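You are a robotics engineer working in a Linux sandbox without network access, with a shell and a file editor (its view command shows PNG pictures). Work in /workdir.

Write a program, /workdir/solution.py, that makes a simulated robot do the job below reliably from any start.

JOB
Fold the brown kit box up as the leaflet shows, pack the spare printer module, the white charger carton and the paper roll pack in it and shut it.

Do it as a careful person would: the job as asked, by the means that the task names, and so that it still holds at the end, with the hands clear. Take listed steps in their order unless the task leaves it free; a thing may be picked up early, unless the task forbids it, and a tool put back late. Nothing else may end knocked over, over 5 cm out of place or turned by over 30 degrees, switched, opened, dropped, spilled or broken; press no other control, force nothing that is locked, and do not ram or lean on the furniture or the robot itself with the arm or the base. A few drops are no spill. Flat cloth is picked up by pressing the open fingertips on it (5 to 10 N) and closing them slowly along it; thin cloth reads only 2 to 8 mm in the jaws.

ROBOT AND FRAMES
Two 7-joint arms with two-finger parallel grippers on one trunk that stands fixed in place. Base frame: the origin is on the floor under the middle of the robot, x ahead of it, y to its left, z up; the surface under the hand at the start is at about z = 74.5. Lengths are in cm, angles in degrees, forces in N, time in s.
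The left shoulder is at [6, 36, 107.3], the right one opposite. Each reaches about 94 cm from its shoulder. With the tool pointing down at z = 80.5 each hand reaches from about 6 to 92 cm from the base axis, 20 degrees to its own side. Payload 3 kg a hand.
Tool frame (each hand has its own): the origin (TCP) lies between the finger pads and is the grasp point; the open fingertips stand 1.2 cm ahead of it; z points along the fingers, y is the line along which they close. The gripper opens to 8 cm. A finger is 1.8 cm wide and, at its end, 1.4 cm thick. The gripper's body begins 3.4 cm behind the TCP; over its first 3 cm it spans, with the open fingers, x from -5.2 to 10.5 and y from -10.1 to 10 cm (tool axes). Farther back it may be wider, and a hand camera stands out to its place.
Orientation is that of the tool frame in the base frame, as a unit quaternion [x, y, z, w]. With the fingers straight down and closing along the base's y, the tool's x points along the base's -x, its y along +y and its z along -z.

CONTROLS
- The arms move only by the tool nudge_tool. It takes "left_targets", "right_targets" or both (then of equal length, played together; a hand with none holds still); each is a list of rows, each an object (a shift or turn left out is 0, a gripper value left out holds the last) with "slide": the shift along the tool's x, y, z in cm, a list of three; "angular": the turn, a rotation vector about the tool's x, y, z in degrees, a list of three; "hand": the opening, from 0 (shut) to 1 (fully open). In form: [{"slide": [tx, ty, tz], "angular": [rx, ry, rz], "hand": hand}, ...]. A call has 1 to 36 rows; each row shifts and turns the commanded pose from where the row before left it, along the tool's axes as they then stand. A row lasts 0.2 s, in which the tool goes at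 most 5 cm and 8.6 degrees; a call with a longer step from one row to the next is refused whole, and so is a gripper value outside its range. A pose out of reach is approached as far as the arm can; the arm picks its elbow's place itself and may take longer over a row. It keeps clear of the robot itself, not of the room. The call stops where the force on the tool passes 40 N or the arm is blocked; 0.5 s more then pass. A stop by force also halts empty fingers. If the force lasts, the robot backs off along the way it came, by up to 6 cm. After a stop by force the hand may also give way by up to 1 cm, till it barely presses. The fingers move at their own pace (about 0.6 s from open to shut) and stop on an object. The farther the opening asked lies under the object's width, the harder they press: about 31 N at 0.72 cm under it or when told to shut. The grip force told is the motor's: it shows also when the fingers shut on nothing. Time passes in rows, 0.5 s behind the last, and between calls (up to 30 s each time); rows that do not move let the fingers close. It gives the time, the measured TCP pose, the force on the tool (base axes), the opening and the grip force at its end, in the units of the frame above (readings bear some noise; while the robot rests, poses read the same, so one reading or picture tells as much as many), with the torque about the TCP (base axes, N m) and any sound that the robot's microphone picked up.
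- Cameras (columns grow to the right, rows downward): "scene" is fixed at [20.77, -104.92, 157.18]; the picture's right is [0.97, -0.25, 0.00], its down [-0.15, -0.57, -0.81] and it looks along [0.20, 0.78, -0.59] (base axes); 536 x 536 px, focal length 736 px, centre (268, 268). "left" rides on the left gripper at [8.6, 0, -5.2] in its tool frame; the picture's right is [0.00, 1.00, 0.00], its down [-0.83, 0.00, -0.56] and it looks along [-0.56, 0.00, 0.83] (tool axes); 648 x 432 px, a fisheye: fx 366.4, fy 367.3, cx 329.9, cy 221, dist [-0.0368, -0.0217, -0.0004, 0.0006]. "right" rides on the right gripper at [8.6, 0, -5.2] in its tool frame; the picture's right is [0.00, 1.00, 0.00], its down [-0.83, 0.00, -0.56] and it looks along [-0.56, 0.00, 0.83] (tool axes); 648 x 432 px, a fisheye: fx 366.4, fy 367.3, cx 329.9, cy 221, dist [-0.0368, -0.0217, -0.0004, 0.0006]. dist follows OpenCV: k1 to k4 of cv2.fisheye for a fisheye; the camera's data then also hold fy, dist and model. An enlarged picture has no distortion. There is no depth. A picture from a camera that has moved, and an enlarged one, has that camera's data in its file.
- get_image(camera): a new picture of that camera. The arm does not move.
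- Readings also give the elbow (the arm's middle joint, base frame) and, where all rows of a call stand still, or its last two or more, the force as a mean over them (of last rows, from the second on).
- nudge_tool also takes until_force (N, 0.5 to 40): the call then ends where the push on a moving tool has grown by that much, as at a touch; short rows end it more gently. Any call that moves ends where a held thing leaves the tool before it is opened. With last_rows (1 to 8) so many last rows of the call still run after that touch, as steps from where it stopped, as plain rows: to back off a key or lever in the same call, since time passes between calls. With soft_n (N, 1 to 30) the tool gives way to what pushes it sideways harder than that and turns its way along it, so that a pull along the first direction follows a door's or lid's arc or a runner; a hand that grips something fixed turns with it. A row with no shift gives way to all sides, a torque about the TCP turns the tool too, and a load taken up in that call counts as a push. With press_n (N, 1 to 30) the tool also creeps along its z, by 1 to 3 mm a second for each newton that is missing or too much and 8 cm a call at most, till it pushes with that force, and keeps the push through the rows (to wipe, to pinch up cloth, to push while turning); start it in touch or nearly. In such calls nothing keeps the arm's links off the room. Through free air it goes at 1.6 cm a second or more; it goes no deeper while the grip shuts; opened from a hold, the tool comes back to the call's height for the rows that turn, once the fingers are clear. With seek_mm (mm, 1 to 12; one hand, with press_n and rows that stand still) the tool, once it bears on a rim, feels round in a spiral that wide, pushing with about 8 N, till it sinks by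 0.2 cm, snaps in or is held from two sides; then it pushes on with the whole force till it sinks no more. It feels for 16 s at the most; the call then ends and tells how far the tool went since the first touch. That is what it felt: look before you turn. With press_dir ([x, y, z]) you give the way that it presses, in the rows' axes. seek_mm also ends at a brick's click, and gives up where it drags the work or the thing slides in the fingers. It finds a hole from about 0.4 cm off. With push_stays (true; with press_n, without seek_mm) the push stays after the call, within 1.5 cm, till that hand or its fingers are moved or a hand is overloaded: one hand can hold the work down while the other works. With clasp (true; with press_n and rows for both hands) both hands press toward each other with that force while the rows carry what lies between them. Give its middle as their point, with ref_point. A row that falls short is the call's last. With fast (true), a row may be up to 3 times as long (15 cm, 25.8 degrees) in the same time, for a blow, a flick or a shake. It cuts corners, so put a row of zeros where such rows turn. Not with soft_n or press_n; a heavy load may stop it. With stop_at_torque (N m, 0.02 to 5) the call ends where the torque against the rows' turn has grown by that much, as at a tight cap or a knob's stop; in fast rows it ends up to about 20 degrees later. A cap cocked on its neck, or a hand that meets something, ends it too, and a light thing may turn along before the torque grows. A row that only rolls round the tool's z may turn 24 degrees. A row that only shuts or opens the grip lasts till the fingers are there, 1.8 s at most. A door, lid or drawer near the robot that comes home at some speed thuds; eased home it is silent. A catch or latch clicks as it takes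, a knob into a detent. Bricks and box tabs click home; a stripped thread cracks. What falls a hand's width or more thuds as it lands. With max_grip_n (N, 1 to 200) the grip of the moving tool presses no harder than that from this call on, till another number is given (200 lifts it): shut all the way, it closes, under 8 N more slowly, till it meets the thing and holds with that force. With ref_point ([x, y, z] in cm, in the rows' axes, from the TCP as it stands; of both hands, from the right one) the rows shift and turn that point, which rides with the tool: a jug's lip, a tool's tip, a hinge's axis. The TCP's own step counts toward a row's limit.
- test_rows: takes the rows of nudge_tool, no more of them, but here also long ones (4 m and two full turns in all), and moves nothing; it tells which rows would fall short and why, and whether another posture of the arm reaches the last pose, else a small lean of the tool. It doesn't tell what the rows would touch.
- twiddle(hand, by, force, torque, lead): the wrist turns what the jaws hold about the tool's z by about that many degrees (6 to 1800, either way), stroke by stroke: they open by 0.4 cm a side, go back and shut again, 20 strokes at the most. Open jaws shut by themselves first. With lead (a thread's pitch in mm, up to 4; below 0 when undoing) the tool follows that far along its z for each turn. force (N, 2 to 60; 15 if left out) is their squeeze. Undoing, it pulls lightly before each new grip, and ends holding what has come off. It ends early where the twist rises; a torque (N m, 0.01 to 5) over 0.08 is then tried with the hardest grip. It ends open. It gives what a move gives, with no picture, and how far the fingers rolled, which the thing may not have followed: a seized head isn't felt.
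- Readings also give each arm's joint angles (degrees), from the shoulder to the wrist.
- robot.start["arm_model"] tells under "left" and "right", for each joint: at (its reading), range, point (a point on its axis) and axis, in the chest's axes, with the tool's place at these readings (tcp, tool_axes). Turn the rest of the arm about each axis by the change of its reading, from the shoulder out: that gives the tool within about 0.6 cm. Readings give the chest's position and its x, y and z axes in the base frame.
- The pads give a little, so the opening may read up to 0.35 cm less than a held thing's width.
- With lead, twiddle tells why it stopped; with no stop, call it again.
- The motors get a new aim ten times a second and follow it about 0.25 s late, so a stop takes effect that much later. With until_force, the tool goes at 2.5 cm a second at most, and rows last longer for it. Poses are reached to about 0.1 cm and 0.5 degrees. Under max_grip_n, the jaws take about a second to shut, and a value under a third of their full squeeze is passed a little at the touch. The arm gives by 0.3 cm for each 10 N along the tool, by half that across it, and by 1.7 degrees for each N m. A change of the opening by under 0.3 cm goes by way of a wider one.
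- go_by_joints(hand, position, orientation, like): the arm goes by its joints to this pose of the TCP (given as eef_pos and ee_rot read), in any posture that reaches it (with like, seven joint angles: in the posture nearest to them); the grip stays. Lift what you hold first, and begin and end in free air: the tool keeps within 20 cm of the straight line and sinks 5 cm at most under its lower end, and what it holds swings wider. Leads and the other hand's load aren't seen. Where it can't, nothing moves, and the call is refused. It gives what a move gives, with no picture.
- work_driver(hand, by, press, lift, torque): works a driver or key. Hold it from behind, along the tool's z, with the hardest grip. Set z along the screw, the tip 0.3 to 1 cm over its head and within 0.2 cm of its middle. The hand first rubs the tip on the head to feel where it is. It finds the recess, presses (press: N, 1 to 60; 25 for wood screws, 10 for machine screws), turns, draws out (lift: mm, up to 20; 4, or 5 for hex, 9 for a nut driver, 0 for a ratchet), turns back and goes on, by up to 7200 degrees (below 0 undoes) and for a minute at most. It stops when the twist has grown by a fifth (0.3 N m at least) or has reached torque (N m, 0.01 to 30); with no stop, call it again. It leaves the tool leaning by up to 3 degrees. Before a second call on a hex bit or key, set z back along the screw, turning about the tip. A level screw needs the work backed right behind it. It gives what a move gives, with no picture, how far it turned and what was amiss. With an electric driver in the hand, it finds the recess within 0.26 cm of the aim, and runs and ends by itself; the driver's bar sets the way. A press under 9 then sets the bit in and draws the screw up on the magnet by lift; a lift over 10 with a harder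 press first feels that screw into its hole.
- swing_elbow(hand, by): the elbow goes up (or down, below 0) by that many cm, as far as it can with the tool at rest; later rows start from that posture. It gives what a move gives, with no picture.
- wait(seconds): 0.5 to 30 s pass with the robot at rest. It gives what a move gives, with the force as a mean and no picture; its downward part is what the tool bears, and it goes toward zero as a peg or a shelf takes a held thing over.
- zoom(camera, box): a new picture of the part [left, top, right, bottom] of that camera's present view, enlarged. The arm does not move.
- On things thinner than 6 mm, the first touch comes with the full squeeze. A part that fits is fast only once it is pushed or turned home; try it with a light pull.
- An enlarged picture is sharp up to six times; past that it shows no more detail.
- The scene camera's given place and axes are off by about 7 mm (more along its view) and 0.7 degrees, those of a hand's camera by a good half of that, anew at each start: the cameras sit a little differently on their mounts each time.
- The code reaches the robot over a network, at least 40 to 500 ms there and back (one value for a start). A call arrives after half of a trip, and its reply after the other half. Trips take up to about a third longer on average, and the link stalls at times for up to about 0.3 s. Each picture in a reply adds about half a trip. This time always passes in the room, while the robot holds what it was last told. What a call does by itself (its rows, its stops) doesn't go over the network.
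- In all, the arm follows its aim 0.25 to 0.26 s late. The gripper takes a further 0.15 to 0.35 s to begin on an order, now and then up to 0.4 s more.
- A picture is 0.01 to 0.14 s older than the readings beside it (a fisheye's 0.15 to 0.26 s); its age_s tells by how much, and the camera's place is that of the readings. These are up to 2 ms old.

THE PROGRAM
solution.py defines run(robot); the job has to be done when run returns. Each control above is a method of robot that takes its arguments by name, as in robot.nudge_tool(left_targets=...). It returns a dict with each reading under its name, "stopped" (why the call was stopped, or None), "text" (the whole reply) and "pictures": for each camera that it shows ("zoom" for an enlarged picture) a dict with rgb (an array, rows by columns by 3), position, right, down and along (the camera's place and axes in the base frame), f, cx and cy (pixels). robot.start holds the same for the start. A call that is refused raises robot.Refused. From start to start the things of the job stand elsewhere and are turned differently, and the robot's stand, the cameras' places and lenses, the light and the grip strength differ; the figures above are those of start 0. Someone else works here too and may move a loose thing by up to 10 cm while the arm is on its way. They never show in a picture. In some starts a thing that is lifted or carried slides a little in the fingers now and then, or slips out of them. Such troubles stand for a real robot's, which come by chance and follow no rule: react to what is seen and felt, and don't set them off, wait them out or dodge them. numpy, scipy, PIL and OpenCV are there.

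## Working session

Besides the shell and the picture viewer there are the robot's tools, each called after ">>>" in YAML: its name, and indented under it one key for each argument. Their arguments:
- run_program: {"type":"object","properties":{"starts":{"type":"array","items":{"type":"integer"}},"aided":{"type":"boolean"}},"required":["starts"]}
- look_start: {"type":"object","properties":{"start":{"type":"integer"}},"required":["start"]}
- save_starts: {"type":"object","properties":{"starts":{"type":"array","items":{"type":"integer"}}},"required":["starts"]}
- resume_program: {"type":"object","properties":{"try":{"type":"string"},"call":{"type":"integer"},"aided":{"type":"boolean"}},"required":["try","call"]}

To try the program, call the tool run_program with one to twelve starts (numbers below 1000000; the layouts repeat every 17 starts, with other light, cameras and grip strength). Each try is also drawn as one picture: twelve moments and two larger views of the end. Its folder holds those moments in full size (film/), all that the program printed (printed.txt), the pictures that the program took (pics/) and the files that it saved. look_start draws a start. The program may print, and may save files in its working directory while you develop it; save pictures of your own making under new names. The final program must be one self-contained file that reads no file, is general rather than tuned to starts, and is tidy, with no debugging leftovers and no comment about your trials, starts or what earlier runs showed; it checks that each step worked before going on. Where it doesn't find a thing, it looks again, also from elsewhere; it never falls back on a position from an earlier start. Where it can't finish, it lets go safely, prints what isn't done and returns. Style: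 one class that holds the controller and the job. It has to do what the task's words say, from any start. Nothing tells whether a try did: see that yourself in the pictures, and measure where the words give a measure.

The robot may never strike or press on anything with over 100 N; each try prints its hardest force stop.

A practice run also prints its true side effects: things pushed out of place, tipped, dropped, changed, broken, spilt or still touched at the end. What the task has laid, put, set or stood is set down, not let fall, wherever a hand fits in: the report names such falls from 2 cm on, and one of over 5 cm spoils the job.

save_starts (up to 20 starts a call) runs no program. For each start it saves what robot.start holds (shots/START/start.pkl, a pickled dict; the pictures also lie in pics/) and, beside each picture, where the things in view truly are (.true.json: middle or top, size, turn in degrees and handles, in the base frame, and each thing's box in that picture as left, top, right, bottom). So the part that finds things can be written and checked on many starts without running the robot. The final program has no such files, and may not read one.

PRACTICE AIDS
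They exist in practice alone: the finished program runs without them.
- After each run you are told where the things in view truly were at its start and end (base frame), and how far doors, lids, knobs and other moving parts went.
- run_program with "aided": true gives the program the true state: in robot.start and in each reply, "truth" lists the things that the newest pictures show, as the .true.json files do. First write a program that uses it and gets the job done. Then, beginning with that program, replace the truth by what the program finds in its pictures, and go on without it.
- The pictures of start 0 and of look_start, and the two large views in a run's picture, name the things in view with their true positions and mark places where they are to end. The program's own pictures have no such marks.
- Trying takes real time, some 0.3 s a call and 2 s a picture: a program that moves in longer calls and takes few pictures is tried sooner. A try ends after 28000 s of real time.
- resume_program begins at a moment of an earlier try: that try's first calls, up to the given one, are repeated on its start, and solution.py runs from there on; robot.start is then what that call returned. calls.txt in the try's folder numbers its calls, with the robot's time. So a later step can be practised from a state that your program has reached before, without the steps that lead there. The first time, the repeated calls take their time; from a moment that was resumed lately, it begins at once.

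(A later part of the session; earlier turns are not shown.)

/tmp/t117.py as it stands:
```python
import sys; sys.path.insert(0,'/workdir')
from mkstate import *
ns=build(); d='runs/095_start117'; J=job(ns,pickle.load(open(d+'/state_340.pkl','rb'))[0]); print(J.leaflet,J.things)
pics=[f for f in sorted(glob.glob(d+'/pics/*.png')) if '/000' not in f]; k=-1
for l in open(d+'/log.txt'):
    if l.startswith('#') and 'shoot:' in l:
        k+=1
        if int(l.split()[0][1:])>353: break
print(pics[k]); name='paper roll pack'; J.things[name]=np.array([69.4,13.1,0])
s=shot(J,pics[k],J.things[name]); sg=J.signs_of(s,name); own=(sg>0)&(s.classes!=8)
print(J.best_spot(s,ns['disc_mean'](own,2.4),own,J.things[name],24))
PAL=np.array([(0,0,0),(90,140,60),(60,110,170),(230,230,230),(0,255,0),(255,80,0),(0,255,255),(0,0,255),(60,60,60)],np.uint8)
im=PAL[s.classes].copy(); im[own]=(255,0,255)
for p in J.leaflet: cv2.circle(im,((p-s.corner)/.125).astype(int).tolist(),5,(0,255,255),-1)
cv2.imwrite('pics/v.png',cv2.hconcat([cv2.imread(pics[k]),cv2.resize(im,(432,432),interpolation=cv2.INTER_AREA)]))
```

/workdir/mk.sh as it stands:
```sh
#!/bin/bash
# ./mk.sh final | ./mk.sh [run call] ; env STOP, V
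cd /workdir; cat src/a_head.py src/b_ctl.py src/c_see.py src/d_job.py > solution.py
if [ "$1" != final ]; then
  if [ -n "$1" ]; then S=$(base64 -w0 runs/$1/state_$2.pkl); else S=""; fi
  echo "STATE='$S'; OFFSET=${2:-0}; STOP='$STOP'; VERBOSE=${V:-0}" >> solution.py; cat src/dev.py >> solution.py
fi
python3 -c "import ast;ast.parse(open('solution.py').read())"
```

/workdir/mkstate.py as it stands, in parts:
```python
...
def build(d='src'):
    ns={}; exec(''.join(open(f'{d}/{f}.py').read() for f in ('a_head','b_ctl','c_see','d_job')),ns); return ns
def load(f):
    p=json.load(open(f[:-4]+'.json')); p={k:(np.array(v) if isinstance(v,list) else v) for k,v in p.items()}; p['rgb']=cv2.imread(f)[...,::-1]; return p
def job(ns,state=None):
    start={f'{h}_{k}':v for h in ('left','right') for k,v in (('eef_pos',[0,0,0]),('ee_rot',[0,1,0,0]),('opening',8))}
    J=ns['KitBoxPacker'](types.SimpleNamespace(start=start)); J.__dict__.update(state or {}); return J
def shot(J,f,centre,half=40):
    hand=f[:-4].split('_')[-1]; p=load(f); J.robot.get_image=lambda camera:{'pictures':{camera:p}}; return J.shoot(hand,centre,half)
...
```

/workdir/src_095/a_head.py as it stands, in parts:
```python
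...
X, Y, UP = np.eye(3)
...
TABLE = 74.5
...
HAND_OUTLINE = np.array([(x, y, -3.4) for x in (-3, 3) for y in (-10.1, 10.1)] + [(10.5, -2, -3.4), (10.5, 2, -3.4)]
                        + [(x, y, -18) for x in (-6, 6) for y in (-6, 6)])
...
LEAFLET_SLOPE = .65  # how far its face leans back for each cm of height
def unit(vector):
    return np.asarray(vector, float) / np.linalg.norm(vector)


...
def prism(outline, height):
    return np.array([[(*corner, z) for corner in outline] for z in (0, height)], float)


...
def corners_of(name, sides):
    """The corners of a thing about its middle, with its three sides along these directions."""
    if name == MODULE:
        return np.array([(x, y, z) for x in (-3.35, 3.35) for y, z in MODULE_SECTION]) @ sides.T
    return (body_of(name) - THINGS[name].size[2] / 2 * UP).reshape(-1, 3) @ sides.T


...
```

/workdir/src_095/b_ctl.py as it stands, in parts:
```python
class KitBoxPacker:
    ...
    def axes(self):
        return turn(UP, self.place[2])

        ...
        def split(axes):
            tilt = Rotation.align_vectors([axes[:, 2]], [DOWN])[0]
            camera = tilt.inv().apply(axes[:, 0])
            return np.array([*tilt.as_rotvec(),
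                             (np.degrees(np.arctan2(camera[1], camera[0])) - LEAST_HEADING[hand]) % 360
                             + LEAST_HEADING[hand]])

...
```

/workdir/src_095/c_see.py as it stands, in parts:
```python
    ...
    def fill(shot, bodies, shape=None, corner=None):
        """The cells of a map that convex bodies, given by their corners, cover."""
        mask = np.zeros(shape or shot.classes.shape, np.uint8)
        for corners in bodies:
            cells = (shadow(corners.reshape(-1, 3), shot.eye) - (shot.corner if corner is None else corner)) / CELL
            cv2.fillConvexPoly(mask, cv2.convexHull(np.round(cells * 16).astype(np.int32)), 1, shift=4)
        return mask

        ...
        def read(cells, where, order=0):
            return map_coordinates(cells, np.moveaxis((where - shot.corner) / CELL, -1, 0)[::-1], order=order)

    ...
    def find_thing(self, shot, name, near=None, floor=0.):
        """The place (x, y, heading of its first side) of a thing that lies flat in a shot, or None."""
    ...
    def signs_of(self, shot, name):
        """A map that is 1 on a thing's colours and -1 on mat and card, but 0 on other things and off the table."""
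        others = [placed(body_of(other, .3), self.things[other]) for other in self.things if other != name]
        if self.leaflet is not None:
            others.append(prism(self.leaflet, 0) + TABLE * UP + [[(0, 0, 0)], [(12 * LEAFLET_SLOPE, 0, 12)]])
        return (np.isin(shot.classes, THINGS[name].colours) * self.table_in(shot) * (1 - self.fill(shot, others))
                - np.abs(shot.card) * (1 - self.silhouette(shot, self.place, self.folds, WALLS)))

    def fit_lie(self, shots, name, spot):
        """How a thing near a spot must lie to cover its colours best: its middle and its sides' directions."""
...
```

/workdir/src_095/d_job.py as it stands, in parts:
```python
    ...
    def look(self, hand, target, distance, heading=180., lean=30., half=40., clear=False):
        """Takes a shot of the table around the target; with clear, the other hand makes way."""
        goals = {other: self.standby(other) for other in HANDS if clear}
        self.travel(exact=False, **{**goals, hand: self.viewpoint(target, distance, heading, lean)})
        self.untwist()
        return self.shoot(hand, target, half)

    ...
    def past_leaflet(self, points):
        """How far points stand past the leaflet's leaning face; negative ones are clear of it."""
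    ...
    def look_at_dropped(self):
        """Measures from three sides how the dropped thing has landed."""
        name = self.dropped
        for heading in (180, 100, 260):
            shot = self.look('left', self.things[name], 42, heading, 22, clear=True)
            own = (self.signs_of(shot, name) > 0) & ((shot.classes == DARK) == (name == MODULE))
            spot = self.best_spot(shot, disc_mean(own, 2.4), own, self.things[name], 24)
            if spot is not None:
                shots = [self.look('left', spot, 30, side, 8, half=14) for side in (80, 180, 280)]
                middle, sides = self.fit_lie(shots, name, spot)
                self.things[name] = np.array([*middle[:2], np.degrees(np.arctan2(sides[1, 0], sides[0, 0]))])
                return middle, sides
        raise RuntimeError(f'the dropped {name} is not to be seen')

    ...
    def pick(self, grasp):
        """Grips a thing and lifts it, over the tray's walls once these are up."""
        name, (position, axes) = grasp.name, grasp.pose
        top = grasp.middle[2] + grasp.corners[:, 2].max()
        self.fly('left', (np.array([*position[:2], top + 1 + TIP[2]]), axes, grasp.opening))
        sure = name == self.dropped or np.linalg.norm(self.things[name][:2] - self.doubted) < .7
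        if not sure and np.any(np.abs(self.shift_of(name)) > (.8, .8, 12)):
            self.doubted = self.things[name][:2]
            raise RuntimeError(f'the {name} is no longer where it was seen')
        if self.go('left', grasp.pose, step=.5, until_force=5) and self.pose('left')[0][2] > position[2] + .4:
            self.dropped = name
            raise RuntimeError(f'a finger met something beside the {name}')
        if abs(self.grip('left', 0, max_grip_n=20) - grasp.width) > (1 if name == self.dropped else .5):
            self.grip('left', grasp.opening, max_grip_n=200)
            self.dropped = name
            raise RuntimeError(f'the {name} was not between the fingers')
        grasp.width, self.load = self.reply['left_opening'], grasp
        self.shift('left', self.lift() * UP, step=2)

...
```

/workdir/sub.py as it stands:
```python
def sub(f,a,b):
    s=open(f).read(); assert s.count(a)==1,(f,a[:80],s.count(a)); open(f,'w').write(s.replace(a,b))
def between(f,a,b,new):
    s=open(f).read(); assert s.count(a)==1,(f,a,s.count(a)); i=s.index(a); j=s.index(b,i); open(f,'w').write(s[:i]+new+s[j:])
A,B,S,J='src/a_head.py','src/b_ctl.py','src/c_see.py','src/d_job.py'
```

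```bash
cd /workdir && grep -h "   lie " runs/0[789]*/log.txt | sed 's/slopes \[[^]]*\]//' | awk '{print}' | cut -c1-140 | sort -t't' -k1,1 | uniq | tail -90
```

```text
   lie carton [ 5.17 10.67  1.6 ] tilt 1 h 173  cost 0.0 | err [ 0.  -0.2  0.2] tilt 0 yaw 173 [74.5, 77.3]
   lie carton [ 6.32 22.19  1.43] tilt 0 h 0  cost 0.0 | err [ 0. -0.  0.] tilt 0 yaw 0 [74.5, 77.3]
   lie carton [ 6.48 20.74  1.5 ] tilt 1 h 0  cost 0.0 | err [0.1 0.  0.1] tilt 180 yaw 0 [74.5, 77.3]
   lie carton [ 6.58 21.6   1.49] tilt 1 h 180  cost 0.0 | err [ 0.1 -0.   0.1] tilt 180 yaw 179 [74.5, 77.3]
   lie carton [ 6.61 21.96  1.45] tilt 0 h 180  cost 0.0 | err [0.2 0.  0.1] tilt 0 yaw 0 [74.5, 77.3]
   lie carton [ 7.78 20.12  1.26] tilt 0 h 170  cost 0.0 | err [-0.   0.  -0.1] tilt 0 yaw 170 [74.5, 77.3]
   lie carton [-0.42 -6.29  1.87] tilt 1 h 7  cost 0.1 | err [0.1 0.1 0.2] tilt 0 yaw 7 [74.8, 77.6]
   lie carton [-0.57  4.57  3.05] tilt 88 h 160  cost 0.0 | err [-0.1  0.1  0.6] tilt 90 yaw 160 [74.8, 79.3]
   lie carton [-0.73  3.83  3.15] tilt 62 h 156  cost 0.0 | err [-0.   0.   0.3] tilt 120 yaw 157 [74.8, 80.1]
   lie carton [-1.79  1.31  5.09] tilt 5 h 176  cost 0.2 | err [0.1 0.1 0.2] tilt 2 yaw 176 [77.9, 80.9]
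   lie l pack [  5.07 -13.64   1.64] tilt 5 h 87  cost 0.0 | err [ 0.1  0.1 -0.3] tilt 2 yaw 87 [74.8, 78.0]
   lie l pack [ 3.83 23.98  1.55] tilt 1 h 175  cost 0.0 | err [ 0.  -0.   0.1] tilt 0 yaw 86 [74.5, 77.5]
   lie l pack [ 4.04 17.22  1.53] tilt 0 h 89  cost 0.0 | err [0.2 0.  0. ] tilt 0 yaw 0 [74.5, 77.5]
   lie l pack [ 6.59 22.53  1.61] tilt 2 h 90  cost 0.0 | err [ 0.1 -0.1  0.1] tilt 0 yaw 0 [74.5, 77.5]
   lie l pack [ 6.75 19.77  1.6 ] tilt 1 h 180  cost 0.0 | err [0.1 0.  0.1] tilt 180 yaw 89 [74.5, 77.5]
   lie l pack [ 6.83 18.2   1.61] tilt 1 h 180  cost 0.0 | err [ 0.1 -0.   0.1] tilt 0 yaw 90 [74.5, 77.5]
   lie l pack [ 6.88 29.28  6.35] tilt 29 h 16  cost 0.0 | err [-0.2  5.1  4.9] tilt 0 yaw 90 [74.5, 77.5]
   lie l pack [ 6.98 16.53  1.61] tilt 1 h 89  cost 0.0 | err [0.1 0.1 0.1] tilt 0 yaw 178 [74.5, 77.5]
   lie l pack [ 6.98 28.84  5.96] tilt 28 h 16  cost 0.0 | err [-0.2  4.6  4.5] tilt 0 yaw 90 [74.5, 77.5]
   lie l pack [ 6.98 29.16  6.14] tilt 30 h 18  cost 0.0 | err [-0.1  4.9  4.6] tilt 0 yaw 90 [74.5, 77.5]
   lie l pack [ 7.   29.33  6.65] tilt 30 h 16  cost 0.0 | err [-0.1  5.1  5.1] tilt 0 yaw 90 [74.5, 77.5]
   lie l pack [ 7.03 16.81  1.57] tilt 2 h 89  cost 0.0 | err [ 0.2 -0.   0.1] tilt 0 yaw 179 [74.5, 77.5]
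   lie l pack [ 7.05 28.96  6.27] tilt 25 h 13  cost 0.0 | err [-0.1  4.8  4.8] tilt 0 yaw 90 [74.5, 77.5]
   lie l pack [ 7.06 16.7   1.56] tilt 1 h 89  cost 0.0 | err [ 0.1 -0.   0.1] tilt 0 yaw 179 [74.5, 77.5]
   lie l pack [ 9.54 22.71  1.56] tilt 1 h 90  cost 0.0 | err [0.  0.1 0.1] tilt 0 yaw 0 [74.5, 77.5]
   lie l pack [-20.12  32.43   3.28] tilt 58 h 138  cost 0.0 | err [-23.4   9.9   1.8] tilt 0 yaw 86 [74.5, 77.5]
   lie l pack [-24.12  24.74   1.66] tilt 2 h 180  cost 0.0 | err [ 0.1 -0.1  0.2] tilt 0 yaw 89 [74.5, 77.5]
   lie l pack [-4.38 -3.93  2.6 ] tilt 34 h 52  cost 0.2 | err [ -1.9 -23.3   1.1] tilt 0 yaw 88 [74.5, 77.5]
   lie l pack [-4.82 -3.74  2.61] tilt 28 h 52  cost 0.4 | err [ -2.3 -23.2   1.1] tilt 0 yaw 88 [74.5, 77.5]
   lie l pack [2.09 0.7  3.02] tilt 35 h 179  cost 2.4 | err [ 0.  -0.1 -0.1] tilt 32 yaw 87 [74.8, 80.3]
   lie l pack [2.41 5.12 3.35] tilt 87 h 3  cost 1.0 | err [0.2 0.3 0.3] tilt 90 yaw 99 [74.8, 80.5]
   lie l pack [2.6  0.86 1.95] tilt 2 h 176  cost 2.0 | err [ 0.1 -0.1  0.2] tilt 0 yaw 85 [74.8, 77.8]
   lie l pack [2.91 5.16 3.45] tilt 86 h 1  cost 0.8 | err [0.2 0.3 0.3] tilt 90 yaw 102 [74.8, 80.5]
   lie l pack [26.08  0.39  5.37] tilt 60 h 122  cost 5.9 | err [  6.9 -16.2   3.9] tilt 0 yaw 91 [74.5, 77.5]
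   lie l pack [27.67 -0.31 15.12] tilt 66 h 123  cost 7.4 | err [  8.5 -17.1  13.6] tilt 0 yaw 91 [74.5, 77.5]
   lie l pack [29.54 -1.71 11.22] tilt 73 h 140  cost 10.6 | err [ 10.2 -18.7   9.7] tilt 0 yaw 91 [74.5, 77.5]
   lie l pack [3.77 5.31 3.53] tilt 86 h 4  cost 1.2 | err [0.2 0.3 0.4] tilt 90 yaw 97 [74.8, 80.5]
   lie l pack [31.39  0.28  3.36] tilt 83 h 52  cost 7.2 | err [ 12.2 -16.8   1.9] tilt 0 yaw 91 [74.5, 77.5]
   lie l pack [4.07 1.01 3.46] tilt 90 h 109  cost 0.1 | err [0.1 0.  0.4] tilt 90 yaw 59 [74.8, 80.5]
   lie l pack [4.13 1.17 3.38] tilt 90 h 108  cost 0.3 | err [0.1 0.  0.3] tilt 90 yaw 45 [74.8, 80.5]
   lie l pack [5.02 0.91 2.23] tilt 4 h 88  cost 0.1 | err [ 0.2 -0.   0.4] tilt 0 yaw 87 [74.8, 77.8]
   lie l pack [5.07 5.65 3.54] tilt 86 h 180  cost 1.1 | err [  7.9 -12.6   2. ] tilt 0 yaw 88 [74.5, 77.5]
   lie l pack [5.08 1.06 2.3 ] tilt 8 h 88  cost 0.2 | err [ 0.2 -0.   0.5] tilt 0 yaw 87 [74.8, 77.8]
   lie l pack [5.16 1.08 2.27] tilt 7 h 88  cost 0.2 | err [ 0.2 -0.1  0.5] tilt 0 yaw 87 [74.8, 77.8]
   lie l pack [5.21 0.93 2.37] tilt 10 h 87  cost 0.1 | err [ 0.2 -0.   0.6] tilt 0 yaw 86 [74.8, 77.8]
   lie l pack [5.23 1.04 2.19] tilt 1 h 87  cost 0.2 | err [ 0.3 -0.   0.4] tilt 0 yaw 86 [74.8, 77.8]
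   lie l pack [5.23 1.1  2.29] tilt 6 h 85  cost 0.3 | err [ 0.3 -0.1  0.5] tilt 0 yaw 86 [74.8, 77.8]
   lie l pack [5.24 1.04 2.33] tilt 9 h 88  cost 0.2 | err [ 0.2 -0.   0.5] tilt 0 yaw 87 [74.8, 77.8]
   lie l pack [5.29 1.08 2.28] tilt 10 h 87  cost 0.2 | err [ 0.3 -0.1  0.5] tilt 0 yaw 86 [74.8, 77.8]
   lie l pack [5.29 5.4  3.56] tilt 87 h 4  cost 1.8 | err [0.2 0.3 0.5] tilt 90 yaw 96 [74.8, 80.5]
   lie l pack [5.32 0.99 2.25] tilt 5 h 85  cost 0.2 | err [ 0.3 -0.1  0.5] tilt 0 yaw 85 [74.8, 77.8]
   lie l pack [6.09 4.82 3.54] tilt 85 h 1  cost 0.3 | err [  8.9 -13.5   2. ] tilt 0 yaw 88 [74.5, 77.5]
   lie l pack [6.41 1.86 3.58] tilt 57 h 110  cost 1.9 | err [0.3 0.  0.1] tilt 53 yaw 19 [74.8, 81.2]
   lie module [ 0.91 15.94  3.12] tilt 36 h 1  cost 0.2 | err [ 0.2 -0.  -0.2] tilt 41 yaw 3 [73.7, 82.0]
   lie module [ 5.72 21.69  1.55] tilt 2 h 179  cost 0.0 | err [ 0.2 -0.  -0. ] tilt 0 yaw 179 [74.5, 77.7]
   lie module [ 6.73 22.08  1.94] tilt 23 h 10  cost 0.1 | err [ 0.2 -0.4  0. ] tilt 26 yaw 7 [73.7, 79.1]
   lie module [ 6.77 21.8   1.59] tilt 1 h 180  cost 0.0 | err [ 0.2  0.1 -0. ] tilt 0 yaw 0 [74.5, 77.7]
   lie module [ 6.94 22.23  1.76] tilt 15 h 180  cost 0.0 | err [ 0.1 -0.3 -0.1] tilt 26 yaw 0 [73.7, 79.1]
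   lie module [-11.17  21.61   2.13] tilt 15 h 1  cost 0.1 | err [ 0.2 -0.1  0.5] tilt 0 yaw 2 [74.5, 77.7]
   lie module [-14.29  16.79   1.78] tilt 2 h 0  cost 0.0 | err [0.1 0.  0.2] tilt 0 yaw 0 [74.5, 77.7]
   lie module [-2.83  1.14  2.32] tilt 30 h 125  cost 0.0 | err [0.1 0.  0.1] tilt 26 yaw 125 [74.0, 79.4]
   lie module [-3.03  3.67  2.38] tilt 29 h 173  cost 0.0 | err [0.2 0.1 0.2] tilt 26 yaw 173 [74.0, 79.4]
   lie module [-4.17  3.64  2.34] tilt 29 h 171  cost 0.9 | err [0.2 0.1 0.1] tilt 26 yaw 171 [74.0, 79.4]
   lie module [-4.35  4.27  2.68] tilt 19 h 176  cost 0.5 | err [0.2 0.1 0.8] tilt 1 yaw 176 [74.8, 78.1]
   lie module [-4.48  1.39  3.02] tilt 52 h 178  cost 1.2 | err [ 0.2 -0.4  0.8] tilt 26 yaw 177 [74.0, 79.4]
   lie module [-4.54 10.04  2.83] tilt 68 h 174  cost 0.0 | err [ 0.1 -0.1  0.3] tilt 63 yaw 177 [73.8, 80.3]
   lie module [-4.57  1.    3.08] tilt 50 h 178  cost 1.2 | err [ 0.1 -0.5  0.9] tilt 26 yaw 176 [74.0, 79.4]
   lie module [-4.6   3.37  3.05] tilt 47 h 177  cost 1.3 | err [ 0.1 -0.4  0.9] tilt 26 yaw 177 [74.0, 79.4]
   lie module [-4.61  3.3   3.09] tilt 47 h 179  cost 1.3 | err [ 0.1 -0.4  0.9] tilt 26 yaw 177 [74.0, 79.4]
   lie module [-4.63  3.28  3.08] tilt 47 h 179  cost 1.3 | err [ 0.1 -0.4  0.9] tilt 26 yaw 177 [74.0, 79.4]
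   lie module [-4.64  3.3   3.06] tilt 46 h 178  cost 1.3 | err [ 0.1 -0.4  0.9] tilt 26 yaw 177 [74.0, 79.4]
   lie module [-4.64  3.35  3.1 ] tilt 46 h 178  cost 1.3 | err [ 0.1 -0.4  0.9] tilt 26 yaw 177 [74.0, 79.4]
   lie module [-4.65  3.29  3.07] tilt 46 h 179  cost 1.3 | err [ 0.1 -0.4  0.9] tilt 26 yaw 177 [74.0, 79.4]
   lie module [-4.65  3.33  3.05] tilt 45 h 179  cost 1.3 | err [ 0.1 -0.4  0.8] tilt 26 yaw 177 [74.0, 79.4]
   lie module [-4.65  3.34  3.05] tilt 46 h 178  cost 1.3 | err [ 0.1 -0.4  0.9] tilt 26 yaw 177 [74.0, 79.4]
   lie module [-4.65  3.36  3.04] tilt 46 h 178  cost 1.3 | err [ 0.1 -0.4  0.8] tilt 26 yaw 177 [74.0, 79.4]
   lie module [-4.66  3.29  3.06] tilt 46 h 179  cost 1.3 | err [ 0.1 -0.4  0.9] tilt 26 yaw 177 [74.0, 79.4]
   lie module [-4.68  3.35  3.04] tilt 46 h 178  cost 1.3 | err [ 0.1 -0.4  0.8] tilt 26 yaw 177 [74.0, 79.4]
   lie module [-4.69  3.28  3.11] tilt 47 h 178  cost 1.4 | err [ 0.1 -0.4  0.9] tilt 26 yaw 177 [74.0, 79.4]
   lie module [-4.7   3.31  3.05] tilt 46 h 179  cost 1.4 | err [ 0.1 -0.4  0.8] tilt 26 yaw 177 [74.0, 79.4]
   lie module [-4.7   3.34  3.1 ] tilt 47 h 179  cost 1.4 | err [ 0.1 -0.4  0.9] tilt 26 yaw 177 [74.0, 79.4]
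   lie module [-4.73  1.2   3.13] tilt 50 h 178  cost 1.4 | err [ 0.1 -0.5  0.9] tilt 26 yaw 177 [74.0, 79.4]
   lie module [-4.78  1.25  3.13] tilt 50 h 178  cost 1.3 | err [ 0.  -0.5  0.9] tilt 26 yaw 177 [74.0, 79.4]
   lie module [-4.82  1.08  3.1 ] tilt 50 h 179  cost 1.3 | err [ 0.1 -0.5  0.9] tilt 26 yaw 177 [74.0, 79.4]
   lie module [-4.87  2.59  2.07] tilt 3 h 125  cost 1.4 | err [0.1 0.1 0.2] tilt 0 yaw 124 [74.8, 78.0]
   lie module [-5.59  1.21  2.21] tilt 4 h 176  cost 0.2 | err [-0.1  0.   0.3] tilt 0 yaw 176 [74.8, 78.0]
   lie module [15.14 26.6   1.54] tilt 1 h 41  cost 0.0 | err [-0.1 -0.  -0.1] tilt 0 yaw 40 [74.5, 77.7]
```

```bash
cd /workdir && grep -h -o "LEAFLET [a-z]* [0-9.]*" runs/09[0-5]*/log.txt | sort | uniq -c | sort -k4 -n | tail -5
python3 - <<'E'
exec(open('sub.py').read())
sub(S,"""            others.append(prism(self.leaflet, 0) + TABLE * UP + [[(0, 0, 0)], [(12 * LEAFLET_SLOPE, 0, 12)]])
""","""            along = unit([*self.leaflet[1] - self.leaflet[0], 0])
            foot, back = np.column_stack([self.leaflet, [TABLE] * 2]) + [-along, along], np.cross(along, UP)
            others.append(np.array([foot, foot + 18 * (UP + LEAFLET_SLOPE * back), foot + 25 * back]))
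""")
sub(J,"""            if spot is not None:
                shots = [self.look('left', spot, 30, side, 8, half=14) for side in (80, 180, 280)]
                middle, sides = self.fit_lie(shots, name, spot)
                self.things""","""            if spot is None:
                continue
            shots = [self.look('left', spot, 30, side, 8, half=14) for side in (80, 180, 280)]
            middle, sides = self.fit_lie(shots, name, spot)
            if middle[2] + corners_of(name, sides)[:, 2].min() < TABLE + 4:  # a fit that floats is a wrong one
                self.things""")
sub(J,"""        top = grasp.middle[2] + grasp.corners[:, 2].max()
""","""        if self.past_leaflet(position + HAND_OUTLINE @ axes.T).max() > 3:
            raise RuntimeError(f'the {name} lies too near the leaflet to be gripped')
        top = grasp.middle[2] + grasp.corners[:, 2].max()
""")
E
python3 /tmp/t117.py; grep -n "#35[0-9]\|#34[0-9]" runs/095_start117/log.txt | cut -c1-160
```

```text
      1 LEAFLET left 8.5
      1 LEAFLET left 8.7
      1 LEAFLET left 13.4
      1 LEAFLET left 14.3
      1 LEAFLET left 14.8
[[ 68.66 -41.38]
 [ 67.9   -1.5 ]] {'charger carton': array([ 49.86,  -6.06, 175.22]), 'paper roll pack': array([69.16, 13.  , -0.54]), 'printer module': array([ 45.99,   0.06, 175.89])}
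runs/095_start117/pics/405_left.png
[68.65 12.1 ]
417:#340 0 shoot:412<look:748 
420:   #340 the charger carton  [ 0.01  0.06 -0.27]  | fw=90 iw=92 lbe=89 lfe=90 llw=91 ls=90 l=6 lf=56 rbe=89 rfe=90 rlw=93 rs=90 wt=87
422:#341 782 look:746<look_at_thing:824 l[12.1  17.57 18.16] F[0.3 0.3 0.1] o7.98 r[ -2.41 -46.76  26.04] F[ 0.   0.  -0.1] o7.96 box[-0.  -0.1  0.1] 0 fw=90 iw
423:#342 0 shoot:412<look:748 
425:#343 785 pick:917<stow:1429 l[18.72 16.    6.2 ] F[ 0.1 -0.4  0.5] o7.26 box[-0.  -0.1  0.1] 0 fw=90 iw=92 lbe=89 lfe=90 llw=91 ls=90 l=6 lf=56 rbe=89 rfe=9
426:#344 786 pick:917<stow:1429 l[18.41 16.05  5.11] F[0.4 0.6 0.2] o7.26 box[-0.  -0.1  0.1] 0 fw=90 iw=92 lbe=89 lfe=90 llw=91 ls=90 l=6 lf=56 rbe=89 rfe=90 r
427:#345 0 shoot:412<shift_of:903 
429:#346 789 pick:922<stow:1429 l[18.41 16.05  2.2 ] F[-0.1  0.6 -0.9] o7.26 box[-0.  -0.1  0.1] 0 fw=90 iw=92 lbe=89 lfe=90 llw=91 ls=90 l=6 lf=56 rbe=89 rfe=9
430:#347 792 grip:312<pick:925 l[18.4  16.07  2.17] F[-0.  0.  0.] o5.69 box[-0.  -0.1  0.1] 0 fw=90 iw=92 lbe=89 lfe=90 llw=91 ls=90 l=6 lf=56 rbe=89 rfe=90 rl
431:#348 794 pick:930<stow:1429 l[18.33 16.    8.65] F[ 0.8  0.8 -0.4] o3.19 box[-0.  -0.1  0.1] 0 fw=90 iw=92 lbe=89 lfe=90 llw=91 ls=90 l=6 lf=56 rbe=89 rfe=9
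433:#349 795 unpin:380<let_go:401 l[18.37 16.02  9.58] F[-0.  -1.2 -0.6] o0.02 box[-0.  -0.1  0.1] 0 fw=90 iw=92 lbe=89 lfe=90 llw=91 ls=90 l=6 lf=56 rbe=89 rfe
434:#350 797 let_go:402<recover:1554 l[18.33 16.04 14.56] F[-0.1 -0.3 -0.2] o0.02 box[-0.  -0.1  0.1] 0 fw=90 iw=92 lbe=89 lfe=90 llw=91 ls=90 l=6 lf=56 rbe=89 
435:#351 800 let_go:403<recover:1554 l[-8.28 30.93 25.99] F[-1.  0.  0.] o0.02 r[ -2.49 -46.73  26.02] F[ 0.2 -0.1 -0.1] o7.96 box[-0.  -0.1  0.1] 0 fw=90 iw=92
436:#352 804 look:746<look_at_box:757 l[-8.23 31.13 26.01] F[0.  0.2 0.3] o0.02 r[ 2.01 -6.88 29.25] F[0.  0.9 0. ] o7.96 box[-0.  -0.1  0.1] 0 fw=90 iw=92 lbe=
437:#353 0 shoot:412<look:748 
439:#354 808 look:746<look_at_dropped:838 l[15.22 15.54 32.86] F[ 0.  -0.1 -0.2] o7.99 r[ -2.84 -46.56  25.67] F[-0.1 -0.8  0.1] o7.96 box[-0.1  0.   0.1] 0 fw=
440:#355 0 shoot:412<look:748 
441:#356 813 look:746<look_at_dropped:842 l[27.57  6.07 20.67] F[-0.4  0.7  0.9] o7.99 box[-0.1  0.   0.1] 0 fw=90 iw=92 lbe=89 lfe=90 llw=91 ls=90 l=6 lf=56 rb
442:#357 0 shoot:412<look:748 
443:#358 818 look:746<look_at_dropped:842 l[21.47  0.12 20.51] F[-0.1  0.2 -0.1] o7.99 box[-0.1  0.   0.1] 0 fw=90 iw=92 lbe=89 lfe=90 llw=91 ls=90 l=6 lf=56 rb
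444:#359 0 shoot:412<look:748 
```

View /workdir/pics/v.png

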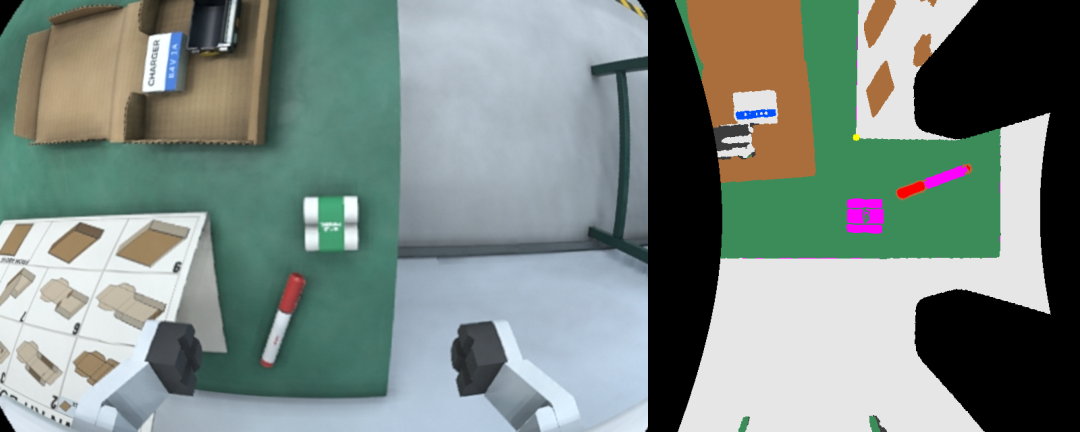

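```bash
cd /workdir && grep -l "LEAFLET" runs/09[0-5]*/log.txt; ./mk.sh 095_start117 340
```

```text
runs/095_start117/log.txt
```

>>> resume_program:
  try: "095_start117"
  call: 340
  aided: true

```text
start 117: the program ran to its end; ended at 989 s after 94 calls; force stops 1, the hardest at 40 N; side effects: none; picture: runs/096_start117/film.png
truly, at the start (base frame, cm): brown kit box middle [48.7, -27.6, 74.6], turned -161.0 degrees; spare printer module middle [49.4, 13.0, 76.1], turned -84.0 degrees; brown kit box inside top [48.8, -27.8, 74.8], turned -161.0 degrees; white charger carton middle [36.3, 11.8, 75.9], turned 168.0 degrees; paper roll pack middle [39.9, -1.5, 76.0], turned 148.0 degrees; brown kit box back wall middle [52.1, -37.5, 74.6], turned to -0.0 degrees (shut 90.0, open 0.0); brown kit box right back ear middle [40.5, -41.4, 74.6], turned to 0.0 degrees (shut 90.0, open 0.0); brown kit box lid middle [55.3, -46.9, 74.6], turned to 0.0 degrees (shut 90.0, open 0.0); brown kit box right lid wing middle [44.8, -50.8, 74.6], turned to 0.0 degrees (shut 90.0, open 0.0); marker pen middle [81.8, 7.0, 75.4], turned 160.0 degrees; brown kit box right side middle [37.1, -31.5, 74.6], turned to 0.0 degrees (shut 90.0, open 0.0); brown kit box left back ear middle [63.6, -33.5, 74.6], turned to 0.0 degrees (shut 90.0, open 0.0); brown kit box left lid wing middle [66.0, -43.6, 74.6], turned to 0.0 degrees (shut 90.0, open 0.0); brown kit box lid flap middle [58.3, -55.9, 74.6], turned to 0.0 degrees (shut 90.0, open 0.0); brown kit box left side middle [60.3, -23.7, 74.6], turned to 0.0 degrees (shut 90.0, open 0.0); brown kit box front wall middle [45.3, -17.7, 74.6], turned to -0.0 degrees (shut 90.0, open 0.0)
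truly, at the end (base frame, cm): brown kit box middle [50.1, -1.7, 74.6], turned 176.0 degrees; spare printer module middle [46.1, -0.2, 76.4], turned -3.0 degrees; brown kit box wall top middle [50.5, 5.9, 79.8], turned to 86.9 degrees (shut 90.0, open 0.0); brown kit box front wall middle [50.6, 6.2, 77.2], turned to 89.4 degrees (shut 90.0, open 0.0); brown kit box inner wall middle [50.5, 5.5, 77.3], turned to 92.2 degrees (shut 90.0, open 0.0); brown kit box lid flap middle [50.5, 5.0, 77.0], turned to 84.9 degrees (shut 90.0, open 0.0); brown kit box right side middle [40.4, -1.1, 77.2], turned to 90.2 degrees (shut 90.0, open 0.0); brown kit box lid middle [50.0, -2.4, 79.4], turned to 94.9 degrees (shut 90.0, open 0.0); brown kit box right lid wing middle [40.9, -1.6, 77.4], turned to 92.7 degrees (shut 90.0, open 0.0); brown kit box left side middle [59.7, -2.3, 77.2], turned to 90.1 degrees (shut 90.0, open 0.0); long card divider middle [44.8, -85.5, 77.0], turned 0.0 degrees
truly, parts that move: brown kit box back wall turns from 90 (shut) to 0 (open) degrees: -0 at the start, -7.5 to 90.5 on the way, 87.7 at the end; brown kit box right back ear turns from 90 (shut) to 0 (open) degrees: 0 at the start, -55.1 to 157.8 on the way, 89.5 at the end; brown kit box lid turns from 90 (shut) to 0 (open) degrees: 0 at the start, -0.6 to 94.9 on the way, 94.9 at the end; brown kit box right lid wing turns from 90 (shut) to 0 (open) degrees: 0 at the start, 0 to 164.8 on the way, 92.7 at the end; brown kit box right side turns from 90 (shut) to 0 (open) degrees: 0 at the start, 0 to 153.7 on the way, 90.2 at the end; brown kit box left back ear turns from 90 (shut) to 0 (open) degrees: 0 at the start, -49.9 to 157.5 on the way, 89.5 at the end; brown kit box left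 lid wing turns from 90 (shut) to 0 (open) degrees: 0 at the start, 0 to 161.3 on the way, 90.5 at the end; brown kit box lid flap turns from 90 (shut) to 0 (open) degrees: 0 at the start, 0 to 111.3 on the way, 84.9 at the end
pack the paper roll pack: stopped in row 4 (left hand): the held thing left the tool; the commanded pose is now the measured one
pack the paper roll pack: the printer module is no longer where it was seen
The box is folded, packed and shut.
```

```bash
cd /workdir && grep -v "shoot:" runs/096_start117/log.txt | cut -c1-150 | sed 's/ fw=.*//' | sed -n 10,75p
```

```text
   TROUBLE "solution.py", line 301, in go | "solution.py", line 258, in move | raise RuntimeError(stopped) | RuntimeError: stopped in row 4 (left hand
#349 794 unpin:380<let_go:401 l[18.35 16.03  9.52] F[-1.3 -0.7 -0.6] o0.01 box[-0.  -0.1  0.1] 0
#350 796 let_go:402<recover:1560 l[18.31 16.08 14.65] F[-0.5  0.1 -0.3] o0.01 box[-0.  -0.1  0.1] 0
#351 799 let_go:403<recover:1560 l[-8.23 30.97 26.08] F[-1.   0.2 -0.1] o0.01 r[ -2.43 -46.75  26.03] F[-0.   0.1 -0.3] o8.02 box[-0.  -0.1  0.1] 0 fw
#352 803 look:748<look_at_box:759 l[-8.24 31.1  25.97] F[-0.1  0.   0.2] o0.01 r[ 2.   -6.93 29.22] F[-0.2  0.9  0.1] o8.02 box[-0.  -0.1  0.1] 0
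   locate True [49.97 -1.68 -4.13] share 1.00
#354 807 look:748<look_at_dropped:840 l[15.31 15.73 32.88] F[-0.2  0.  -0.1] o7.97 r[ -2.79 -46.44  25.73] F[ 0.1 -0.8  0.1] o8.02 box[-0.1  0.1  0.1]
#356 812 look:748<look_at_dropped:845 l[19.18 20.79 20.69] F[-0.1 -0.  -0.2] o7.97 box[-0.1  0.1  0.1] 0
#358 816 look:748<look_at_dropped:845 l[13.2  14.96 20.53] F[ 0.   0.3 -0.1] o7.97 box[-0.1  0.1  0.1] 0
#360 821 look:748<look_at_dropped:845 l[19.77  9.92 20.49] F[ 0.1 -0.1 -0.1] o7.97 box[-0.1  0.1  0.1] 0
   lie l pack [18.21 16.2   1.54] tilt 1 h 179 slopes [-0.02 -0.   -1.  ] cost 0.0 | err [0.1 0.1 0. ] tilt 0 yaw 88 [74.5, 77.5]
#362 828 look:748<look_at_thing:826 l[-3.94  1.5  19.55] F[-0.2  0.2 -0.3] o7.97 r[ -2.6  -46.66  26.14] F[-0.1  0.  -0.2] o8.02 box[-0.1  0.1  0.1] 0
   find printer module [46.34 -0.27 76.16] true [([45.9, -0.1, 76.4], -4.0, 0)]
#364 831 look:748<look_for_things:808 l[-7.81 15.2  37.83] F[-0.8  0.3  0.4] o7.97 r[ -2.65 -46.63  26.01] F[-0.  -0.1  0. ] o8.02 box[-0.1  0.1  0.1]
   find printer module [ 45.94  -0.28 173.78] true [([45.9, -0.1, 76.4], -4.0, 0)]
#366 834 look:748<look_at_thing:826 l[-4.03  1.   19.62] F[ 0.2 -0.1 -0.3] o7.97 r[ -2.7  -46.65  25.96] F[-0.1  0.2 -0.2] o8.02 box[-0.1  0.1  0.1] 0
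   find printer module [46.39 -0.3  77.22] true [([45.9, -0.1, 76.4], -4.0, 0)]
#368 838 pick:923<put_aside:988 l[-3.76  1.19  5.94] F[-0.6  0.3 -0.3] o7.15 box[-0.1  0.1  0.1] 0
#369 840 pick:923<put_aside:988 l[-3.71  1.05  5.34] F[-0.1 -0.1  0.2] o7.15 box[-0.1  0.1  0.1] 0
   shift printer module [ 0.5   2.05 -3.96] true [array([-0.49,  0.2 ])]
   TROUBLE "solution.py", line 988, in put_aside | "solution.py", line 927, in pick | raise RuntimeError(f'the {name} is no longer where it was seen')
#371 841 unpin:380<let_go:401 l[-3.69  1.07  6.19] F[-0.4  0.3  0.8] o7.15 box[-0.1  0.1  0.1] 0
#372 843 let_go:402<recover:1560 l[-3.72  1.06 11.22] F[ 0.4 -0.2  0. ] o7.15 box[-0.1  0.1  0.1] 0
#373 847 let_go:403<recover:1560 l[-8.37 31.27 26.06] F[0.  0.7 0.1] o7.15 r[ -2.59 -46.52  26.  ] F[ 0.1 -0.1 -0. ] o8.02 box[-0.1  0.1  0.1] 0
#374 851 look:748<look_at_box:759 l[-8.31 31.16 25.9 ] F[ 0.   0.1 -0.4] o7.15 r[ 1.94 -6.83 29.35] F[ 0.1  0.4 -0. ] o8.02 box[-0.1  0.1  0.1] 0
#375 852 untwist:353<look:749 
   locate True [49.98 -1.69 -4.09] share 1.00
#377 857 look:748<look_at_thing:826 l[-3.24  1.1  19.27] F[-0.1  0.2 -0.2] o7.97 r[ -2.49 -46.87  26.13] F[-0.  -0.7  0.1] o8.02 box[-0.1  0.1  0.1] 0
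   find printer module [ 46.01  -0.07 172.9 ] true [([45.9, -0.1, 76.4], -4.0, 0)]
#379 859 look:748<look_at_thing:826 l[ 0.23 -4.29 19.35] F[ 0.2 -0.4 -0.3] o7.97 r[ -2.64 -46.52  26.  ] F[ 0.   0.  -0.5] o8.02 box[-0.1  0.1  0.1] 0
   find charger carton [ 50.04  -6.05 175.29] true [([49.9, -6.1, 76.2], 176.0, 0)]
#381 862 look:748<look_at_thing:826 l[12.25 18.01 18.28] F[0.3 0.5 0.4] o7.97 r[ -2.67 -46.57  25.95] F[ 0.4 -0.1  0. ] o8.02 box[-0.1  0.1  0.1] 0 fw
   find paper roll pack [ 69.41  13.04 178.64] true [([69.2, 13.1, 76.0], 88.0, 0)]
#383 865 pick:923<stow:1435 l[18.43 15.86  5.95] F[-0.2 -0.   0.3] o7.25 box[-0.1  0.1  0.1] 0
#384 866 pick:923<stow:1435 l[18.69 16.16  5.21] F[ 0.3 -0.6  0.4] o7.25 box[-0.1  0.1  0.1] 0
   shift paper roll pack [ 0.01  0.11 -0.57] true [array([-0.21,  0.06])]
#386 869 pick:928<stow:1435 l[18.56 16.12  2.31] F[-1.4 -0.7 -1.4] o7.25 box[-0.1  0.1  0.1] 0
#387 872 grip:312<pick:931 l[18.55 16.13  2.3 ] F[ 0.1 -0.  -0.3] o5.69 box[-0.1  0.1  0.1] 0
#388 873 pick:936<stow:1435 l[18.56 16.12  8.74] F[ 1.3  0.5 -2. ] o5.69 box[-0.1  0.1  0.1] 0
#389 874 set_down:945<stow:1437 l[18.59 16.12  8.78] F[ 0.3 -0.3 -0.8] o5.69 box[-0.1  0.1  0.1] 0
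#390 875 set_down:947<stow:1437 l[13.87 15.8   8.71] F[ 0.3  0.1 -0.8] o5.69 box[-0.1  0.1  0.1] 0
#391 878 set_down:948<stow:1437 l[5.1  1.38 8.65] F[-0.5  0.  -0.5] o5.69 box[-0.1  0.1  0.1] 0
#392 879 set_down:951<stow:1437 l[5.14 1.2  8.44] F[-0.7  0.5 -0.6] o5.69 box[-0.1  0.1  0.1] 0
#393 884 set_down:952<stow:1437 l[5.23 1.13 2.61] F[-1.  -0.1 -0.2] o5.69 box[-0.1  0.1  0.1] 0
#394 886 grip:312<set_down:956 l[5.23 1.13 2.61] F[ 0.1  0.2 -0.1] o6.27 box[-0.1  0.1  0.1] 0
#395 888 set_down:957<stow:1437 l[5.06 1.28 9.53] F[ 0.4 -0.2 -0.4] o6.27 box[-0.1  0.1  0.1] 0
#396 890 look:748<stow:1439 l[ 2.45 -0.04 23.09] F[-0.4 -0.   0.5] o7.99 box[-0.1  0.1  0.1] 0
   locate True [49.93 -1.55 -4.24] share 1.00
   find paper roll pack [54.86 -1.02 -2.41] true [([54.9, -0.9, 76.3], 86.0, 0)]
   #397 the paper roll pack  [ 0.03  0.05 -0.24]  |
== shut the lid at 397
#398 894 look:748<look_at_box:759 l[-8.29 31.06 26.11] F[-0.3  0.5 -0.1] o7.99 r[  2.14 -12.75  29.11] F[-0.7  0.2  0.3] o8.02 box[-0.  -0.1  0.1] 0 f
   locate True [50.02 -1.62 -4.13] share 1.00
#400 898 block_tray:1452<shut:1484 r[ -2.96 -46.74  26.17] F[ 0.4 -0.4 -0. ] o8.02 box[-0.1  0.   0.1] 0
#401 903 block_tray:1454<shut:1484 l[-3.91  8.14  8.72] F[-0.1  1.2 -0.1] o1.61 box[-0.1  0.   0.1] 0
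#402 904 block_tray:1454<shut:1484 l[-4.01  8.06  8.15] F[ 0.6 -1.  -0.4] o1.61 box[-0.1  0.   0.1] 0
#403 905 block_tray:1456<shut:1484 l[-4.    7.96  7.53] F[-0.2  1.1 -0.9] o1.61 box[-0.1  0.   0.1] 0
#404 906 touch_down:369<block_tray:1457 l[-3.99  7.95  6.93] F[-1.3  0.2  0.3] o1.61 box[-0.1  0.   0.1] 0
#405 909 press_down:375<touch_down:371 l[-3.98  7.88  6.9 ] F[-4.5  1.2 17. ] o1.61 box[-0.1  0.   0.1] 0
#406 913 approach_lid:1325<lift_lid:1468 r[  2.95 -33.33   3.41] F[ 0.2  0.  -0.1] o6.01 box[-0.1  0.   0.1] 0
#407 914 approach_lid:1325<lift_lid:1468 r[  3.05 -33.6    2.76] F[ 0.2 -0.6  0.4] o6.01 box[-0.1  0.   0.1] 0
#408 916 approach_lid:1326<lift_lid:1468 r[  3.11 -29.16   2.83] F[-0.2  0.5  0.2] o6.01 box[-0.1  0.   0.1] 0
#409 921 push_lid:1321<lift_lid:1469 r[  3.11 -11.33  19.55] F[-0.7 -1.2  0.7] o6.01 box[-0.   0.   0.1] 0
#410 925 lift_lid:1472<shut:1485 r[  3.32 -11.4   17.35] F[-0.2 -0.8  0.5] o6.01 box[-0.  -0.1  0.1] 0 bw=74
#411 933 raise_back_wall:1335<shut:1487 r[  4.45 -11.72  11.12] F[ 0.4 -0.9 -0.3] o6.01 box[-0.  -0.1  0.1] 0 bw=70
#412 940 raise_back_wall:1335<shut:1487 r[ 4.48 -6.47  9.73] F[-2.3 -1.8  1.5] o6.03 box[ 0.1 -0.2  0.1] 0 bw=90
```

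```bash
cd /workdir && cat mkstate.py | head -40; cat t_find.py; ls runs/096_start117/pics | head -50
```

```text
"""mkstate.py RUN_startN CALL STEP PIC : rebuilds the program's state from a try's pictures; PIC = picture to locate the box in"""
import glob,json,sys,pickle,types,numpy as np,cv2
np.set_printoptions(suppress=True,precision=2,linewidth=200)
def build(d='src'):
    ns={}; exec(''.join(open(f'{d}/{f}.py').read() for f in ('a_head','b_ctl','c_see','d_job')),ns); return ns
def load(f):
    p=json.load(open(f[:-4]+'.json')); p={k:(np.array(v) if isinstance(v,list) else v) for k,v in p.items()}; p['rgb']=cv2.imread(f)[...,::-1]; return p
def job(ns,state=None):
    start={f'{h}_{k}':v for h in ('left','right') for k,v in (('eef_pos',[0,0,0]),('ee_rot',[0,1,0,0]),('opening',8))}
    J=ns['KitBoxPacker'](types.SimpleNamespace(start=start)); J.__dict__.update(state or {}); return J
def shot(J,f,centre,half=40):
    hand=f[:-4].split('_')[-1]; p=load(f); J.robot.get_image=lambda camera:{'pictures':{camera:p}}; return J.shoot(hand,centre,half)
def surveyed(ns,d):
    J=job(ns); pics=[f for f in sorted(glob.glob(d+'/pics/*.png')) if '/000' not in f]; it=iter(pics)
    J.travel=lambda *a,**k:None; J.untwist=lambda:None
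    J.robot.get_image=lambda camera:{'pictures':{camera:load(next(it))}}
    J.survey(); return J
ORDER=[('fold the near side',{'near side':90,'near back ear':-25,'near front ear':-25}),('fold the far side',{'far side':90,'far back ear':-25,'far front ear':-25}),
 ('fold the far front ear',{'far front ear':88}),('fold the near front ear',{'near front ear':88}),('fold and lock the front wall',{'front wall':90}),
 ('fold the near back ear',{'near back ear':87}),('fold the far back ear',{'far back ear':87}),('fold the back wall',{'back wall':2,'lid':6}),
 ('fold the far wing',{'far wing':92}),('fold the flap',{'flap':62}),('fold the near wing',{'near wing':92}),('pack the printer module',{}),('pack the charger carton',{}),('pack the paper roll pack',{}),('shut the lid',{})]
if __name__=='__main__':
    d,call,step,pic='runs/'+sys.argv[1],*sys.argv[2:5]; ns=build(); J=surveyed(ns,d)
    J.place=J.stations['walls'].copy()
    for s,f in ORDER:
        if s==step: break
        J.folds.update({k:float(v) for k,v in f.items()})
        if s=='fold the far back ear': J.holding=True; J.clicks=2; J.place=J.stations['far wing'].copy()
        if s=='fold the flap': J.place=J.stations['lid'].copy()
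        if s=='pack the printer module': J.holding=False
    print(J.locate(shot(J,f'{d}/pics/{pic}.png',J.place)),J.place,J.mounts,J.stations)
    keys=('mounts','place','folds','things','leaflet','edge','stations','holding','load','dropped','doubted','packed','pinning','clicks')
    pickle.dump(({k:getattr(J,k) for k in keys},step),open(f'{d}/state_{call}.pkl','wb'))
import glob,json,re,sys,pickle,os,types
def build(d):
    ns={}; exec(''.join(open(f'{d}/{f}.py').read() for f in ('a_head','b_ctl','c_see','d_job')),ns); return ns
import numpy as np, cv2
np.set_printoptions(suppress=True,precision=2,linewidth=200)
def load(f):
    p=json.load(open(f[:-4]+'.json')); p={k:(np.array(v) if isinstance(v,list) else v) for k,v in p.items()}; p['rgb']=cv2.imread(f)[...,::-1]; return p
NS=[build(d) for d in sys.argv[2:]]
errs=[[] for _ in NS]
for d in sorted(sum((glob.glob(f'runs/{r}_start*') for r in sys.argv[1].split(',')),[])):
    pics=[f for f in sorted(glob.glob(d+'/pics/*.png')) if '/000' not in f]
    states=sorted(glob.glob(d+'/state_*.pkl'),key=lambda f:int(f.split('_')[-1][:-4]))
    if len(states)<3: continue
    st=pickle.load(open(states[1],'rb'))[0]
    k=-1; last=''; prev=''
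    for l in open(d+'/log.txt'):
        if l.startswith('#'):
            if 'shoot:' in l: k+=1; last=prev
            elif 'look:' in l: prev=l
        m=re.match(r'   find (.*?) (\[.*?\]|None) true \[\(\[(.*?)\], (.*?), (\d+)\)',l)
        if not m or not pics[k].endswith('left.png'): continue
        name=m[1]; t=np.array([*map(float,m[3].split(',')[:2]),float(m[4])]); close='look_for' not in last
        if m[2]=='None' or np.linalg.norm(np.array(m[2][1:-1].split(),float)[:2]-t[:2])>1.5: continue
        p=load(pics[k]); out=[]
        for ns,e in zip(NS,errs):
            J=ns['KitBoxPacker'].__new__(ns['KitBoxPacker']); J.__dict__.update(st); J.reply={'left_opening':8}
            J.robot=types.SimpleNamespace(get_image=lambda camera:{'pictures':{'left':p}})
            s=J.shoot('left',t if close else (52,14),24 if close else 40)
            r=J.find_thing(s,name,near=t if close else None,floor=.28*('pack:' in last or 'stow:' in last))
            x=np.full(3,99.) if r is None else np.array([*(r-t)[:2],(r[2]-t[2]+90*(name=='paper roll pack')+90)%180-90])
            e.append((close,*x)); out.append(x)
        if np.any(np.abs(out[0]-out[-1])>(.3,.3,4)): print(pics[k],name,close,*out)
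for e in errs:
    e=np.array(e)
    for c in (0,1):
        x=np.abs(e[e[:,0]==c,1:]); print('close' if c else 'far',len(x),np.median(x,0),np.percentile(x,95,axis=0),x.max(0))
391_left.json
391_left.png
393_left.json
393_left.png
396_left.json
396_left.png
404_right.json
404_right.png
406_left.json
406_left.png
408_left.json
408_left.png
411_left.json
411_left.png
413_left.json
413_left.png
415_left.json
415_left.png
417_left.json
417_left.png
419_left.json
419_left.png
422_left.json
422_left.png
428_right.json
428_right.png
430_left.json
430_left.png
432_left.json
432_left.png
435_left.json
435_left.png
438_left.json
438_left.png
450_left.json
450_left.png
452_right.json
452_right.png
472_left.json
472_left.png
488_right.json
488_right.png
```

```bash
cd /workdir && cat > /tmp/t96.py <<'E'
import sys,re; sys.path.insert(0,'/workdir')
from mkstate import *
ns=build(); d='runs/096_start117'; J=job(ns,pickle.load(open('runs/095_start117/state_340.pkl','rb'))[0])
pics=[f for f in sorted(glob.glob(d+'/pics/*.png')) if '/000' not in f]
calls=[int(l.split()[0][1:]) for l in open(d+'/log.txt') if l.startswith('#') and 'shoot:' in l]
print(len(pics),len(calls)); P=dict(zip(calls[::-1],pics[::-1])); 
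PAL=np.array([(0,0,0),(90,140,60),(60,110,170),(230,230,230),(0,255,0),(255,80,0),(0,255,255),(0,0,255),(60,60,60)],np.uint8)
rows=[]
name='printer module'; t=np.array([45.9,-.1,-4])
for c in (363,367,378):
    s=shot(J,P[c],t,24); r=J.find_thing(s,name,near=t); r2=J.find_thing(s,name,near=t,floor=.28); print(P[c],r,r2)
    im=PAL[s.classes].copy()
    for p,col in ((r,(0,0,255)),(t,(255,0,255))):
        m=J.fill(s,[ns['placed'](ns['body_of'](name)+.28*ns['UP'],p)]); cv2.drawContours(im,cv2.findContours(m,cv2.RETR_EXTERNAL,cv2.CHAIN_APPROX_NONE)[0],-1,col,1)
    rows.append(cv2.hconcat([cv2.imread(P[c])[66:366,174:474],cv2.resize(im[112:272,112:272],(300,300),interpolation=cv2.INTER_NEAREST)]))
cv2.imwrite('pics/v.png',cv2.vconcat(rows))
E
python3 /tmp/t96.py
```

```text
21 20
runs/096_start117/pics/415_left.png [46.41 -0.34 75.73] [46.31 -0.33 76.31]
runs/096_start117/pics/419_left.png [46.28 -0.25 75.01] [ 45.95  -0.06 174.65]
runs/096_start117/pics/430_left.png [ 46.04  -0.06 175.61] [ 45.93  -0.09 172.2 ]
```

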